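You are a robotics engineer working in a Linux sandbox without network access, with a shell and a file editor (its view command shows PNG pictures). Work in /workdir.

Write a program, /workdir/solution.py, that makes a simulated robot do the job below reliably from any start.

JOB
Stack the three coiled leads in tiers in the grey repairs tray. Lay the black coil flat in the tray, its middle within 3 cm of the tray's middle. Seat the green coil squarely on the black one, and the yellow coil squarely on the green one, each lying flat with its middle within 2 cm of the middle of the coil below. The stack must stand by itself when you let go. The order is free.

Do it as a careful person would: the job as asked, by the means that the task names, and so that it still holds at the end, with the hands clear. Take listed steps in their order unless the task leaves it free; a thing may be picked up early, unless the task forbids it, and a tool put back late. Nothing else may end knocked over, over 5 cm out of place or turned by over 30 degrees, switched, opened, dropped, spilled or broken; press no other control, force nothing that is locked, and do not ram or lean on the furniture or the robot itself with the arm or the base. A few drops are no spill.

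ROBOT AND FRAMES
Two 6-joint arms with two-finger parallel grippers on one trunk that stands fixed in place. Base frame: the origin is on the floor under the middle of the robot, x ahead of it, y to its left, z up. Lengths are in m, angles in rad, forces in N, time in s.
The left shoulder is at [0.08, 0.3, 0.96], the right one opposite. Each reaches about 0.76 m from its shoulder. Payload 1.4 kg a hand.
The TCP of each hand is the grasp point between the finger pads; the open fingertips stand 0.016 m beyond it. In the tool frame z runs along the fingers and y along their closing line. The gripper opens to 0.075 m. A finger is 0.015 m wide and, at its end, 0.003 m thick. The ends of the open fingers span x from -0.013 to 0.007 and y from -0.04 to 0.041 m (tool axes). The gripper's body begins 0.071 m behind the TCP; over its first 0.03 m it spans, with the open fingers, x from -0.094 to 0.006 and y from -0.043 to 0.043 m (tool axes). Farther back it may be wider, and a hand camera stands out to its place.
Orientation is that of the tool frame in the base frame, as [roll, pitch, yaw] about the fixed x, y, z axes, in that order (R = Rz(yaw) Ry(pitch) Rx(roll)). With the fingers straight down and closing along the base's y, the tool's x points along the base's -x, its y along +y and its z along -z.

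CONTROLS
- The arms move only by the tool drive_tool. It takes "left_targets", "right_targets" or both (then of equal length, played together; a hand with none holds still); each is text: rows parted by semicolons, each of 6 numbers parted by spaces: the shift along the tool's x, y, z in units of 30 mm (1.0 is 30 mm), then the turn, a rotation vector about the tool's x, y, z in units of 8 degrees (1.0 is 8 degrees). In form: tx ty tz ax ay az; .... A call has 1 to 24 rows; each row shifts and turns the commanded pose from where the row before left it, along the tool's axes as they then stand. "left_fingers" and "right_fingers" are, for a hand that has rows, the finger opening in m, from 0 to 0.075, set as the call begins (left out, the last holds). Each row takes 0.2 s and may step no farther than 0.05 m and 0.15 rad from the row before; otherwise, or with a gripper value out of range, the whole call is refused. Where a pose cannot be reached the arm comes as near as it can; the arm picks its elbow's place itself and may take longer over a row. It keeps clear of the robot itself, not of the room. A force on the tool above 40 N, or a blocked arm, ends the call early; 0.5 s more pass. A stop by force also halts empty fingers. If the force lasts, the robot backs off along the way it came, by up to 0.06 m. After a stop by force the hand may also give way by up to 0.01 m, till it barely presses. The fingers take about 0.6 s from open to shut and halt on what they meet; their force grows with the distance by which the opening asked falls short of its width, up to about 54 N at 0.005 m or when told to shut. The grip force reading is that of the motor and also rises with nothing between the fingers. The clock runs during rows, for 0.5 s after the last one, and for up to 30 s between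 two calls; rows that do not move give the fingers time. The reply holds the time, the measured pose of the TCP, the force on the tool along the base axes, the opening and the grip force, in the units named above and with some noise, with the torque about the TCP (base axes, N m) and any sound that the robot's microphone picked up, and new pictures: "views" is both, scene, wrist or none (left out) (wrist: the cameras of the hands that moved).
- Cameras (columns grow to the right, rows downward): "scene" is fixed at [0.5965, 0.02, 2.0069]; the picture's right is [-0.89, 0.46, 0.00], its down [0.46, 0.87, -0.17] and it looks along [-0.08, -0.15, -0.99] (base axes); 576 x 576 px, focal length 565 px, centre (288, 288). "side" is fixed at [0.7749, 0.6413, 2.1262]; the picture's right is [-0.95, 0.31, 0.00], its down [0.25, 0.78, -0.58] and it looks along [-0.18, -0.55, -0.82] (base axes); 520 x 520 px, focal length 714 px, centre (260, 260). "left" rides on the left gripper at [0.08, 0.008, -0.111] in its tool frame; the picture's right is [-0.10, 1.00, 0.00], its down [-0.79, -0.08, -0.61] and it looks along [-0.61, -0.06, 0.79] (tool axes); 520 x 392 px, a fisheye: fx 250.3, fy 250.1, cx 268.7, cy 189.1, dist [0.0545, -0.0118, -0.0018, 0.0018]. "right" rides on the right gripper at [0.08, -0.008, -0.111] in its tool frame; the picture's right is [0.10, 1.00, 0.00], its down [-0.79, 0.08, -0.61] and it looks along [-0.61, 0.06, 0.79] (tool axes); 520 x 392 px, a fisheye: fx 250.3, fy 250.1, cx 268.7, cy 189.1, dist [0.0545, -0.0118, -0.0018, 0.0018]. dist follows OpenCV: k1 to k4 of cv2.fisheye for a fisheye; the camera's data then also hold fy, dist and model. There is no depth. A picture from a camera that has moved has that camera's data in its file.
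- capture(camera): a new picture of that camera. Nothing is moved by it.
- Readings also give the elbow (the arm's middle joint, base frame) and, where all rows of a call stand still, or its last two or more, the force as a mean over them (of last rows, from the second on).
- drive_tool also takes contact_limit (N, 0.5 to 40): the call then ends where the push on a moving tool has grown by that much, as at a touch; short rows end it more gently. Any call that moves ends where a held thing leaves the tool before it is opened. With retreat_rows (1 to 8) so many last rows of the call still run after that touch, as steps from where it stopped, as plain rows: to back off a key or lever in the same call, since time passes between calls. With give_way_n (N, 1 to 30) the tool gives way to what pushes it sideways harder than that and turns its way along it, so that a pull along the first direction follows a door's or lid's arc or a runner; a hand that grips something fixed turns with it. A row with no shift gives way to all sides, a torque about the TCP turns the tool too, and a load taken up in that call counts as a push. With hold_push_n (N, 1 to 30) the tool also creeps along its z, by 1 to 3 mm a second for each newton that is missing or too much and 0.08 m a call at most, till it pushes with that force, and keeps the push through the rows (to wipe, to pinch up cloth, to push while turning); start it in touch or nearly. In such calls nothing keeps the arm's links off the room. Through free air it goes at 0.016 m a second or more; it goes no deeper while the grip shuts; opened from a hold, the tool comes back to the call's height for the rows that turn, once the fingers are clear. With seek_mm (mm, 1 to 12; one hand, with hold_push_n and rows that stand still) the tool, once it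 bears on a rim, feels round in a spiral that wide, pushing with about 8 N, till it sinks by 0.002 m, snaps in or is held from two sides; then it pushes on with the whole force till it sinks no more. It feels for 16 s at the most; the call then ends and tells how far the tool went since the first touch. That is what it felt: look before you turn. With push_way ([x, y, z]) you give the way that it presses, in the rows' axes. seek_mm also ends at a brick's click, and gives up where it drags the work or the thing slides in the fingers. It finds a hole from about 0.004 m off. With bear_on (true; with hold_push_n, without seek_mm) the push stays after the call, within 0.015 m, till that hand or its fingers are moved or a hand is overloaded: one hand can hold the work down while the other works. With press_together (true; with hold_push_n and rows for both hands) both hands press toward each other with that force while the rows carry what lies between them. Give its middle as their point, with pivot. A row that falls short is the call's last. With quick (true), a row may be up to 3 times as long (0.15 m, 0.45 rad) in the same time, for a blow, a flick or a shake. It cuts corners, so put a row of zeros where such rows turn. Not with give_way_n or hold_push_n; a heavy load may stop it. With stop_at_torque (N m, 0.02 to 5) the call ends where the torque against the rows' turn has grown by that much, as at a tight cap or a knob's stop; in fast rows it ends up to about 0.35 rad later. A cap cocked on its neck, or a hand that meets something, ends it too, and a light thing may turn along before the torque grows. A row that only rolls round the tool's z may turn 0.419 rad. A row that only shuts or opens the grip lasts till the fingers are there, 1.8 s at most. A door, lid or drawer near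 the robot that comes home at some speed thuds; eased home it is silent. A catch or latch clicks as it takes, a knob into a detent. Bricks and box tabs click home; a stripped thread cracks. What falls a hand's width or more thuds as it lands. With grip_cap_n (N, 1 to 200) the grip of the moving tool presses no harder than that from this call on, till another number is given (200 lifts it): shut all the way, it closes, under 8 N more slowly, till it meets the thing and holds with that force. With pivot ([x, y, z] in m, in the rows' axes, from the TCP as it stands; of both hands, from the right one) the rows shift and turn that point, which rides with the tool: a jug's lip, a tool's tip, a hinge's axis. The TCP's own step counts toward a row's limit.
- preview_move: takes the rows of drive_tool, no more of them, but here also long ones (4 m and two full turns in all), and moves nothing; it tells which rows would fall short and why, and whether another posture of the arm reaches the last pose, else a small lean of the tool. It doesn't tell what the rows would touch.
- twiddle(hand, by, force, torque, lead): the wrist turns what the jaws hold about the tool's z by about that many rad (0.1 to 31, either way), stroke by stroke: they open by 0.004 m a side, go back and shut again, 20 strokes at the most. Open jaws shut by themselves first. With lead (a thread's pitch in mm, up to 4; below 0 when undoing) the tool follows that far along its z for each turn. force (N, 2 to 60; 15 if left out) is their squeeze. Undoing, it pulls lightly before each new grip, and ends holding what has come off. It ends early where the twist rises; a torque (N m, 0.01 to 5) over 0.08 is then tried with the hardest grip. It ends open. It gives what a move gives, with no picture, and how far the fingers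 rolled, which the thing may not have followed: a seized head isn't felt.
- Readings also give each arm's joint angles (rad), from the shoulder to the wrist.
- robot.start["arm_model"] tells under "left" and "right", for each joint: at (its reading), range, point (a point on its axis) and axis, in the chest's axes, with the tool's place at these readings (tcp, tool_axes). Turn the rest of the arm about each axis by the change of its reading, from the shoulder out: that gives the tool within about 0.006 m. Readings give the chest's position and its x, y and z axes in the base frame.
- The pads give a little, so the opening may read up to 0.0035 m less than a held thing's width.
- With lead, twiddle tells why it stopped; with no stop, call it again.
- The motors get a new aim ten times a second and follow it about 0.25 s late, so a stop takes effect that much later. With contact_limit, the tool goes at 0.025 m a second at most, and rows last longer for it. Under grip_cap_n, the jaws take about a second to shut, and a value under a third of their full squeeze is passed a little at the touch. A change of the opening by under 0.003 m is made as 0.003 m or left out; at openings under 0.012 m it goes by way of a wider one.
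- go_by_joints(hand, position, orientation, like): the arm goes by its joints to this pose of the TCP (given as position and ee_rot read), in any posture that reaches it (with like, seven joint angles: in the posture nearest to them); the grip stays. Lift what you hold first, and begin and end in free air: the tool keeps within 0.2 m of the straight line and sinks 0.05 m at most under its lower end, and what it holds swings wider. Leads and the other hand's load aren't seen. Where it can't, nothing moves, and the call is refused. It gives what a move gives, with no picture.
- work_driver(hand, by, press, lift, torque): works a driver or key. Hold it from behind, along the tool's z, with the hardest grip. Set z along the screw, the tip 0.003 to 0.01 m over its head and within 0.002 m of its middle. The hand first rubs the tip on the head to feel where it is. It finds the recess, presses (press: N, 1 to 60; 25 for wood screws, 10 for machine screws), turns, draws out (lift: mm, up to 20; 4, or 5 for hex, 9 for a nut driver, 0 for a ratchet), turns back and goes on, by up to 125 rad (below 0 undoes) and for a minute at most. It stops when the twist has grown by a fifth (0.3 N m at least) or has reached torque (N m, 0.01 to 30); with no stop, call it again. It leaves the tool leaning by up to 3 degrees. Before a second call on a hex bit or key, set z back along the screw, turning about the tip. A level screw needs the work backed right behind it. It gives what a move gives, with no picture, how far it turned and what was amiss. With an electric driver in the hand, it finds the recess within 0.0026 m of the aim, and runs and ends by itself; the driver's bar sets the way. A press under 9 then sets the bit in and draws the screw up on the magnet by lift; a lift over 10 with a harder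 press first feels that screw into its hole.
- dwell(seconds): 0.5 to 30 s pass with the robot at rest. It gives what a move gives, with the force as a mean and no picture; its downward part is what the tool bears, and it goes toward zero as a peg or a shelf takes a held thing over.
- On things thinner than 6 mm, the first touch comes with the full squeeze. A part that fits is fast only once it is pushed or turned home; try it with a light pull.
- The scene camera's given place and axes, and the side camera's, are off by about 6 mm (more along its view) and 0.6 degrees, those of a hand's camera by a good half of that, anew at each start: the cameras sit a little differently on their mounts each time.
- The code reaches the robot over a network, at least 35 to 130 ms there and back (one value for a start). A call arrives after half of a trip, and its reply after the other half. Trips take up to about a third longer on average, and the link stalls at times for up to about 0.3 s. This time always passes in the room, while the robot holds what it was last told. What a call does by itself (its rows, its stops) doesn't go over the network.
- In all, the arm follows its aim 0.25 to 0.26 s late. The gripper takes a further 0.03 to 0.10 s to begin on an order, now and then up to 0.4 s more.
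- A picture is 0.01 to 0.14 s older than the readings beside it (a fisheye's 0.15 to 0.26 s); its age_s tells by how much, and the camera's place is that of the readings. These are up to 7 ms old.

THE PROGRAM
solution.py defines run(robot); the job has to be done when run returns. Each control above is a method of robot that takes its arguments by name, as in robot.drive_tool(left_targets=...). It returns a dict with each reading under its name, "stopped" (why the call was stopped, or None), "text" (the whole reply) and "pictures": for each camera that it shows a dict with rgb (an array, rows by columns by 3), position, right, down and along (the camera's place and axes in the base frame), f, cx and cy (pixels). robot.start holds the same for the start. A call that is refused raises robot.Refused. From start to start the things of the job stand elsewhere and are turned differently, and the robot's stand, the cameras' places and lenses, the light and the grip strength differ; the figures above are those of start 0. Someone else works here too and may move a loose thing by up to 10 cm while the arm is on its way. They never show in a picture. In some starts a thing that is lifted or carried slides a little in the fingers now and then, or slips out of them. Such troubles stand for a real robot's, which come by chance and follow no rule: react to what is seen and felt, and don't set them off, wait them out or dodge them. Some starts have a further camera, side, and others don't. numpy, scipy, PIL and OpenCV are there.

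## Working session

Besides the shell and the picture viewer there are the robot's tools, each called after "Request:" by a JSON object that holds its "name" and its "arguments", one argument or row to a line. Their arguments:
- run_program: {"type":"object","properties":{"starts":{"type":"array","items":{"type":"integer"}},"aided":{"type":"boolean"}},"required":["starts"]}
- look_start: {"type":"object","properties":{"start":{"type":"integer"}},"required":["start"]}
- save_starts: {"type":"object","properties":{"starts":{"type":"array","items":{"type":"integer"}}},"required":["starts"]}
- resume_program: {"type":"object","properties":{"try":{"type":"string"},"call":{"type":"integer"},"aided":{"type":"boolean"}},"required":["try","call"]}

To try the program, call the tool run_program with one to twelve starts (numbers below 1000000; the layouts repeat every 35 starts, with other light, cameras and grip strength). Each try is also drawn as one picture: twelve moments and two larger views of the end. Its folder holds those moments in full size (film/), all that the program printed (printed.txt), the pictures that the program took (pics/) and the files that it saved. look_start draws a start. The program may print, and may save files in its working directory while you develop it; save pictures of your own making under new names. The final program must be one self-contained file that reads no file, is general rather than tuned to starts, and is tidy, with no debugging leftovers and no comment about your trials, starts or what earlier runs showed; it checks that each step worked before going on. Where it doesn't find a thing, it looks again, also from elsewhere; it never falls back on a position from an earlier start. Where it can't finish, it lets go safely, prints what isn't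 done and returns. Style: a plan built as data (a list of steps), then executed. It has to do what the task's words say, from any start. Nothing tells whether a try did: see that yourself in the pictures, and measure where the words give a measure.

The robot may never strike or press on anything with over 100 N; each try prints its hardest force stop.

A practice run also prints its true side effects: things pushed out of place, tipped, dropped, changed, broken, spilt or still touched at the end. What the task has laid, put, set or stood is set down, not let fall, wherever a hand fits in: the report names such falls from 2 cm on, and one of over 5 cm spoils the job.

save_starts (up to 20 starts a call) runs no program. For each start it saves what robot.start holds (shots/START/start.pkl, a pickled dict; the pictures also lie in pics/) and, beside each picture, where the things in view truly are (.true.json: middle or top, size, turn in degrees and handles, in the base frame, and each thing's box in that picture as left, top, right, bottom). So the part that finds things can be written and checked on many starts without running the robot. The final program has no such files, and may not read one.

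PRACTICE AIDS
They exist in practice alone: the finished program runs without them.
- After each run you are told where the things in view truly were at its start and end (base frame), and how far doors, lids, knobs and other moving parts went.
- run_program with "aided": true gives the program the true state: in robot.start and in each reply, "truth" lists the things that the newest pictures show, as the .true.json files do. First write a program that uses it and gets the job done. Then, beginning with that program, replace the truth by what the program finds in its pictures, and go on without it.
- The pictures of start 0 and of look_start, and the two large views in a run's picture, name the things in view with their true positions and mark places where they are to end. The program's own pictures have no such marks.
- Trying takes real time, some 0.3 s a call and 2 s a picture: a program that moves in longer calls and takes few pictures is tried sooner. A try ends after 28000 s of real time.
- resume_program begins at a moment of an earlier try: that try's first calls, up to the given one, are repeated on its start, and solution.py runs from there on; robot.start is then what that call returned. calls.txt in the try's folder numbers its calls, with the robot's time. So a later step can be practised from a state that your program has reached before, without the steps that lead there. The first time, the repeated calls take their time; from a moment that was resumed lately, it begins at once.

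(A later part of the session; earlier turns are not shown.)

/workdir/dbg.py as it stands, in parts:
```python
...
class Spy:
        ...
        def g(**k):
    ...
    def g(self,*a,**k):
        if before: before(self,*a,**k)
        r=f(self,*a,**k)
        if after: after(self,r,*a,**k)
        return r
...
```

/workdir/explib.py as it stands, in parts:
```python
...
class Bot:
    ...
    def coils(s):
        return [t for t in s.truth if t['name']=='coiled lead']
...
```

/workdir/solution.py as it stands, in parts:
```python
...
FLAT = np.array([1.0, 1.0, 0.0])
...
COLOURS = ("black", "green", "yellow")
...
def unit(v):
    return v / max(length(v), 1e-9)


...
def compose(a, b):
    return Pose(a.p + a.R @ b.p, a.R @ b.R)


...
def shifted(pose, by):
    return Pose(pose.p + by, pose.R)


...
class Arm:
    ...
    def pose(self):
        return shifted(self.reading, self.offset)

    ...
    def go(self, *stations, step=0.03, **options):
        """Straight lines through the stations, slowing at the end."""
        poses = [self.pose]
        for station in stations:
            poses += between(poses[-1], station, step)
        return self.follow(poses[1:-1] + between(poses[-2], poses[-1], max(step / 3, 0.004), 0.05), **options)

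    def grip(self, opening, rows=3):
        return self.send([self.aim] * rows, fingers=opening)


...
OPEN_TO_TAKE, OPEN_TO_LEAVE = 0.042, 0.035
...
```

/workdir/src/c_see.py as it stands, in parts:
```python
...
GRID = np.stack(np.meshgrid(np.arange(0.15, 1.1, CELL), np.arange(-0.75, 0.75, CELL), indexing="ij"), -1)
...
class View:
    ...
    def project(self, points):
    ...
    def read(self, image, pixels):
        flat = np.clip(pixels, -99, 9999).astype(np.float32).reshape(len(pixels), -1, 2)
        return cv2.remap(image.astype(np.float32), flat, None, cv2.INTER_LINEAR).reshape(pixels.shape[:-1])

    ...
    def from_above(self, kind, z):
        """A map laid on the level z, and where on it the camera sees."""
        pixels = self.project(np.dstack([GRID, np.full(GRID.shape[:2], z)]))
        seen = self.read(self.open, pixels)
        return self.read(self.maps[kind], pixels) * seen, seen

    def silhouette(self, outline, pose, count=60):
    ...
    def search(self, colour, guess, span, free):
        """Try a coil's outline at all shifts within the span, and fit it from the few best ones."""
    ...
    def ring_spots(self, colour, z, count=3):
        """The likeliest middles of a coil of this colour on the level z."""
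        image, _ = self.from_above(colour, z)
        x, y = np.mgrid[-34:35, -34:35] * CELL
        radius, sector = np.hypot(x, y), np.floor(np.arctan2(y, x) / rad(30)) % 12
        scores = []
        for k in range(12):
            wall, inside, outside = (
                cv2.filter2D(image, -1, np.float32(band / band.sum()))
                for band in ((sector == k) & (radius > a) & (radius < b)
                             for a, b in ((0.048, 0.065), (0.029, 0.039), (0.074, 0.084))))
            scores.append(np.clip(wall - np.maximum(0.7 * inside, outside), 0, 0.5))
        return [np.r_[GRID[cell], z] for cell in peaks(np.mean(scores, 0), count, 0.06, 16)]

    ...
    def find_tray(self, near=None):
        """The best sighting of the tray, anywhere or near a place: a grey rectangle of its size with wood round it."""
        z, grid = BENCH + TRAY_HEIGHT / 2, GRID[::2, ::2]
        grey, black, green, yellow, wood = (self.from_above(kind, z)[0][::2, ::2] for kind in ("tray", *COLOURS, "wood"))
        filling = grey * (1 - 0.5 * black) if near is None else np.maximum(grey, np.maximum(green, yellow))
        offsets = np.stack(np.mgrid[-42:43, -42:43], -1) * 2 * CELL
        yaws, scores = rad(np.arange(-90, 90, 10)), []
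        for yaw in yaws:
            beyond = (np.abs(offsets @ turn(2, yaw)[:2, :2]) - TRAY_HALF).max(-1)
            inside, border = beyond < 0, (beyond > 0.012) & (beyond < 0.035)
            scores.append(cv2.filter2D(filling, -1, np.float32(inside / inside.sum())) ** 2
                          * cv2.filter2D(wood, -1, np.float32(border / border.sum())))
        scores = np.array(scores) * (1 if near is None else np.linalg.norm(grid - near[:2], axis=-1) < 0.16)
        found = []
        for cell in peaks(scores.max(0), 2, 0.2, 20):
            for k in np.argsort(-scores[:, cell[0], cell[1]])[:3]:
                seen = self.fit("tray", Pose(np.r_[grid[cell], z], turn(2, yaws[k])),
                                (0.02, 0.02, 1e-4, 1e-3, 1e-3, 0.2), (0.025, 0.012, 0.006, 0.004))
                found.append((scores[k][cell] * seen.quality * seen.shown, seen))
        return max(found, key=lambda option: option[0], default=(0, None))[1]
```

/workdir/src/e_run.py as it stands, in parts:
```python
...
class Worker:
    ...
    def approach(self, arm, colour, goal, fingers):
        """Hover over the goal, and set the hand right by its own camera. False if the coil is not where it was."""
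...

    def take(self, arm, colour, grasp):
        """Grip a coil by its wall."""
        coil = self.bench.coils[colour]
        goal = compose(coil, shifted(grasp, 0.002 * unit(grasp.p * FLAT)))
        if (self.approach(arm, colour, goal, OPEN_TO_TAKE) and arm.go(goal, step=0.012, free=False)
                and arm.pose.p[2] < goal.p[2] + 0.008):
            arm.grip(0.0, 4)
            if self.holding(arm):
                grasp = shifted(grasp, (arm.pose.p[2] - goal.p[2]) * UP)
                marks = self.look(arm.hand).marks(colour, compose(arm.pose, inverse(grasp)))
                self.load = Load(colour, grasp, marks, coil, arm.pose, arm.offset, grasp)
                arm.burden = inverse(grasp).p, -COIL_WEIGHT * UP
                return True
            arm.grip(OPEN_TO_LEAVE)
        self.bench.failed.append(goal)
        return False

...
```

```bash
cd /workdir; for s in 58 48 50 59 39; do echo == $s; grep -v '^$' runs/020_start$s/printed.txt | python -c "
import sys,re
L=sys.stdin.read().split('\n')
for i,l in enumerate(L):
    if 'take -> False' in l:
        j=i
        while not L[j].startswith(' TAKE'): j-=1
        c=L[j].split()[2]
        f=lambda s:re.search(c+r' [^|]*',s)[0]
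        print(f(L[j-1]));print('\n'.join(x[:110] for x in L[j:i+1]));print('  after:',f([x for x in L[i:] if x.startswith('SURVEY')][0]))
"; done
```

```text
== 58
green [470 -149 915] t0 T[465 -148 915] tilt 0
 TAKE left green angle 160 pitch 47 reach 0.581
     go [522 -125 968] err [-1 3 -10] F [-0.6, 0.9, -3.3] w 0.0418 
    see@51 wrist green d [2 0 -2] [-0.  0. -0.] q0.96 s0.95 
     go [522 -125 923] err [1 -2 12] F [9.9, -7.8, 1.3] w 0.0418 
   take -> False w 0.0418 err [3 -1 12] read z 930 F [9.9, -7.8, 1.3]
  after: green [470 -149 915] t0 T[465 -148 915] tilt 0
green [470 -149 915] t0 T[465 -148 915] tilt 0
 TAKE left green angle 160 pitch 47 reach 0.582
    see@57 wrist green d [-1 0 -1] [-0.  0.  0.] q0.93 s1.00 
     go [522 -125 923] err [1 -1 8] F [3.3, -1.4, 1.1] w 0.0418 
   take -> False w 0.0418 err [3 -1 8] read z 925 F [3.3, -1.4, 1.1]
  after: green [470 -149 915] t0 T[465 -148 915] tilt 0
== 48
black [533 213 915] t0 T[527 205 915] tilt 0 
 TAKE left black angle 151 pitch 47 reach 0.461
    see@7 wrist black d [35 21 16] [2. 1. 0.] q0.21 s0.92 
   take -> False w 0.0419 err [2 2 47] read z 970 F [1.8, -0.3, 1.6]
  after: black [581 278 915] t0 T[575 270 915] tilt 0
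black [581 278 915] t0 T[575 270 915] tilt 0
 TAKE left black angle -147 pitch 47 reach 0.502
    see@11 wrist black d [6 -4 10] [-2. -4. -0.] q0.92 s0.93 
     go [558 331 968] err [1 1 2] F [-5.0, 0.9, -1.3] w 0.0419 
    see@13 wrist black d [0 -1 3] [-1. -4.  0.] q0.98 s0.98 
     go [558 331 923] err [7 1 25] F [-3.8, -0.7, 8.8] w 0.0419 
   take -> False w 0.0419 err [6 3 25] read z 956 F [-3.8, -0.7, 8.8]
  after: black [586 280 915] t0 T[579 272 915] tilt 0
== 50
black [561 355 915] t0 T[566 353 915] tilt 0 
 TAKE left black angle 20 pitch 47 reach 0.484
    see@7 wrist black d [57 1 -5] [ 4.  5. -0.] q0.88 s1.00 
   take -> False w 0.0421 err [-1 1 48] read z 971 F [-4.6, 0.1, 0.9]
  after: black [631 363 915] t0 T[636 360 915] tilt 0
yellow [689 -317 915] t0 T[686 -310 915] tilt 0 
 TAKE right yellow angle 135 pitch 47 reach 0.608
    see@55 wrist yellow d [7 -9 9] [-4. -3. -0.] q0.98 s0.95 
     go [679 -375 968] err [0 0 0] F [-8.9, 1.3, -2.8] w 0.0421 
    see@57 wrist yellow d [4 -2 -1] [-3. -3. -0.] q0.99 s0.97 
     go [679 -375 923] err [13 0 19] F [-2.5, 0.7, 1.3] w 0.0421 
   take -> False w 0.0421 err [13 -2 19] read z 955 F [-2.5, 0.7, 1.3]
  after: yellow [689 -317 915] t0 T[686 -310 915] tilt 0 
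== 59
green [537 -212 915] t0 T[534 -208 915] tilt 0 
 TAKE right green angle 83 pitch 26 reach 0.465
    see@29 wrist green d [41 -36 -1] [-2.  0.  0.] q0.98 s0.82 
   take -> False w 0.042 err [1 3 45] read z 968 F [7.1, 2.6, 1.2]
  after: green [566 -259 915] t0 T[563 -255 915] tilt 0
== 39
black [667 324 915] t0 T[671 304 915] tilt 0 
 TAKE left black angle 151 pitch 47 reach 0.588
    see@7 wrist black d [58 21 16] [-1. -7. -0.] q0.95 s0.87 
   take -> False w 0.042 err [-1 2 45] read z 968 F [7.1, 0.3, 2.5]
  after: black [709 362 915] t0 T[713 341 915] tilt 0
```

```bash
cd /workdir; python - <<'E'
import glob,re,math
for f in sorted(glob.glob('runs/0[12][0-9]*/printed.txt')):
    L=[l for l in open(f) if l.strip()];prev=None;ev=[]
    for l in L:
        w=l.split()
        if w[0]=='SURVEY':
            P={m[0]:(int(m[1]),int(m[2])) for m in re.findall(r'(\w+) \[(\d+) (-?\d+)',l) if m[0]!='T'}
            if prev:
                for k in P:
                    touched=any(e[0] in('LAY',) and e[2]==k or e[0]=='draw' and e[2]=='True' and dk==k for e in ev)
                    if k in prev and not touched and math.dist(P[k],prev[k])>25:
                        r=lambda p:round(math.hypot(p[0]-80,abs(p[1])-300))
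                        print(f[5:16],k,prev[k],'->',P[k],round(math.dist(P[k],prev[k])),'reach',r(prev[k]),r(P[k]),[' '.join(e[:3]) for e in ev if e[0] in('TAKE','DRAW')])
            prev=P;ev=[]
        else:
            ev.append(w)
            if w[0]=='DRAW': dk=w[2]
E
```

```text
010_start0/ tray (538, -95) -> (541, -121) 26 reach 502 495 ['TAKE left black']
010_start5/ tray (571, -41) -> (639, -238) 208 reach 555 562 ['TAKE left black']
010_start5/ green (502, -342) -> (496, -425) 83 reach 424 434 ['TAKE left black']
011_start5/ yellow (815, -285) -> (849, -285) 34 reach 735 769 ['DRAW right yellow']
011_start9/ black (546, 259) -> (621, 204) 93 reach 468 549 ['TAKE left black']
012_start17 black (606, 340) -> (559, 251) 101 reach 528 481 ['TAKE left black']
012_start9/ green (432, -254) -> (391, -189) 77 reach 355 330 ['TAKE right green']
013_start28 black (602, 361) -> (650, 379) 51 reach 526 575 ['TAKE left black']
013_start28 tray (531, 152) -> (675, 781) 645 reach 475 765 ['TAKE right yellow']
017_start10 tray (518, 97) -> (494, -50) 149 reach 483 484 ['TAKE left black']
017_start10 green (432, -157) -> (416, -233) 78 reach 380 343 ['TAKE left black']
017_start20 black (480, 251) -> (488, 319) 68 reach 403 408 ['TAKE left black']
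017_start8/ black (675, 137) -> (703, 150) 31 reach 617 641 ['TAKE left black']
018_start20 black (453, 264) -> (441, 195) 70 reach 375 376 ['TAKE left black']
019_start22 black (558, 456) -> (532, 510) 60 reach 503 498 ['TAKE left black']
019_start26 black (387, 69) -> (450, 43) 68 reach 384 450 ['TAKE right black']
019_start28 black (602, 361) -> (638, 398) 52 reach 526 567 ['TAKE left black']
020_start39 black (667, 324) -> (709, 362) 57 reach 587 632 ['TAKE left black']
020_start43 black (411, -29) -> (447, -84) 66 reach 428 426 ['TAKE right black']
020_start48 black (533, 213) -> (581, 278) 81 reach 461 501 ['TAKE left black']
020_start50 black (561, 355) -> (631, 363) 70 reach 484 555 ['TAKE left black']
020_start59 green (537, -212) -> (566, -259) 55 reach 465 488 ['TAKE right green']
```

```bash
cd /workdir; python - <<'E'
import glob,re,math
for f in sorted(glob.glob('runs/0[12][0-9]*/printed.txt')):
    L=[l for l in open(f) if l.strip()]
    for i,l in enumerate(L):
        if 'left the tool' in l:
            j=max(k for k in range(i) if L[k].startswith(' LAY')) if any(x.startswith(' LAY') for x in L[:i]) else None
            if j is None: continue
            c=L[j].split()[2];g=lambda s:re.search(c+r' \[(.*?)\] (t\d+)',s)
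            a=g([x for x in L[:i] if x.startswith('SURVEY')][-1]);b=g(([x for x in L[i:] if x.startswith('SURVEY')]+[''])[0])
            print(f[5:16],c,'lines since LAY',i-j,re.search(r'row \d+',l)[0],a and a[1],'->',b and b.groups())
E
```

```text
012_start17 green lines since LAY 1 row 6 518 -269 915 -> ('528 -298 915', 't0')
013_start15 yellow lines since LAY 1 row 8 685 -300 915 -> ('673 -343 915', 't0')
013_start15 yellow lines since LAY 1 row 5 673 -343 915 -> ('665 -346 915', 't0')
013_start17 green lines since LAY 1 row 5 518 -269 915 -> ('514 -271 915', 't0')
013_start17 green lines since LAY 1 row 5 514 -271 915 -> ('517 -276 915', 't0')
013_start17 green lines since LAY 1 row 7 517 -276 915 -> ('538 -315 915', 't0')
013_start17 yellow lines since LAY 1 row 9 701 -317 915 -> ('683 -258 915', 't0')
013_start18 yellow lines since LAY 1 row 5 619 -286 915 -> ('615 -297 915', 't0')
013_start18 yellow lines since LAY 1 row 8 615 -297 915 -> ('604 -339 915', 't0')
013_start18 yellow lines since LAY 1 row 5 604 -339 915 -> ('599 -348 915', 't0')
013_start18 yellow lines since LAY 1 row 4 599 -348 915 -> ('596 -358 915', 't0')
013_start28 green lines since LAY 1 row 5 419 -131 915 -> ('401 -124 915', 't0')
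013_start28 green lines since LAY 1 row 5 401 -124 915 -> ('412 -124 915', 't0')
013_start28 yellow lines since LAY 1 row 7 691 -225 915 -> ('694 -194 915', 't0')
017_start10 black lines since LAY 1 row 4 513 336 915 -> ('513 338 915', 't0')
017_start10 black lines since LAY 1 row 6 513 338 915 -> ('532 355 915', 't0')
017_start14 yellow lines since LAY 1 row 7 689 -406 915 -> ('712 -351 915', 't0')
017_start16 green lines since LAY 1 row 8 436 -347 915 -> ('471 -346 915', 't0')
017_start16 green lines since LAY 1 row 13 471 -346 915 -> ('495 -123 949', 't0')
017_start16 yellow lines since LAY 1 row 6 608 -404 915 -> ('617 -425 915', 't0')
017_start20 black lines since LAY 1 row 6 453 264 915 -> ('480 251 915', 't0')
017_start20 yellow lines since LAY 1 row 6 660 -319 915 -> ('645 -342 915', 't0')
018_start10 black lines since LAY 3 row 9 513 336 915 -> ('530 201 956', 't37')
018_start16 yellow lines since LAY 1 row 5 615 -403 915 -> ('605 -407 915', 't0')
018_start18 yellow lines since LAY 1 row 5 625 -288 915 -> ('620 -299 915', 't0')
018_start20 black lines since LAY 1 row 6 441 195 915 -> ('466 187 915', 't0')
018_start28 green lines since LAY 1 row 7 419 -131 915 -> ('401 -180 915', 't0')
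019_start10 black lines since LAY 1 row 4 513 336 915 -> ('517 342 915', 't0')
019_start17 black lines since LAY 1 row 6 606 340 915 -> ('615 355 915', 't0')
019_start17 green lines since LAY 1 row 5 518 -269 915 -> ('520 -285 915', 't0')
019_start26 black lines since LAY 1 row 5 450 43 915 -> ('442 32 915', 't0')
019_start26 yellow lines since LAY 1 row 9 618 -407 915 -> ('595 -339 947', 't32')
019_start31 green lines since LAY 1 row 9 594 -246 915 -> ('540 -185 915', 't0')
020_start37 yellow lines since LAY 1 row 4 647 -324 915 -> ('642 -313 915', 't0')
```

```bash
cd /workdir; python - <<'E'
p='/workdir/src/e_run.py';s=open(p).read()
old=s[s.index('    def take(self, arm, colour, grasp):'):s.index('            arm.grip(0.0, 4)')]
new='''    def descend(self, arm, goal):
        """Lower the open fingers on both sides of a coil's wall. False if something holds them up."""
        for _ in range(2):
            if not arm.go(goal, step=0.012, free=False):
                return False
            if arm.pose.p[2] < goal.p[2] + 0.006:
                break
        return arm.pose.p[2] < goal.p[2] + 0.008

    def take(self, arm, colour, grasp):
        """Grip a coil by its wall."""
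        coil = self.bench.coils[colour]
        goal = compose(coil, shifted(grasp, 0.002 * unit(grasp.p * FLAT)))
        if self.approach(arm, colour, goal, OPEN_TO_TAKE) and self.descend(arm, goal):
'''
s=s.replace(old,new)
open(p,'w').write(s)
p='/workdir/src/c_see.py';s=open(p).read()
s=s.replace('''        grey, black, green, yellow, wood = (self.from_above(kind, z)[0][::2, ::2] for kind in ("tray", *COLOURS, "wood"))
''','''        grey, black, green, yellow, wood = (self.from_above(kind, z)[::2, ::2] for kind in ("tray", *COLOURS, "wood"))
''')
s=s.replace('''        """A map laid on the level z, and where on it the camera sees."""
        pixels = self.project(np.dstack([GRID, np.full(GRID.shape[:2], z)]))
        seen = self.read(self.open, pixels)
        return self.read(self.maps[kind], pixels) * seen, seen
''','''        """A map laid on the level z, blank where the camera does not see."""
        pixels = self.project(np.dstack([GRID, np.full(GRID.shape[:2], z)]))
        return self.read(self.maps[kind], pixels) * self.read(self.open, pixels)
''')
s=s.replace("image, _ = self.from_above(colour, z)","image = self.from_above(colour, z)")
open(p,'w').write(s)
E
sh mk.sh; awk 'length>120{print FILENAME": "FNR": "length}' solution.py; python -m pyflakes solution.py 2>&1 | head; python - <<'E'
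import ast,re
s=open('/workdir/solution.py').read();t=ast.parse(s)
names=set()
for n in ast.walk(t):
    if isinstance(n,(ast.FunctionDef,ast.ClassDef)): names.add(n.name)
    if isinstance(n,ast.Name) and isinstance(n.ctx,ast.Store): names.add(n.id)
    if isinstance(n,ast.Attribute) and isinstance(n.ctx,ast.Store): names.add(n.attr)
print([n for n in names if len(re.findall(r'\b'+n+r'\b',s))<2])
E
wc solution.py; sh mk.sh dbg.py
```

```text
python3.13: No module named pyflakes
[]
 1231  7350 61337 solution.py
```

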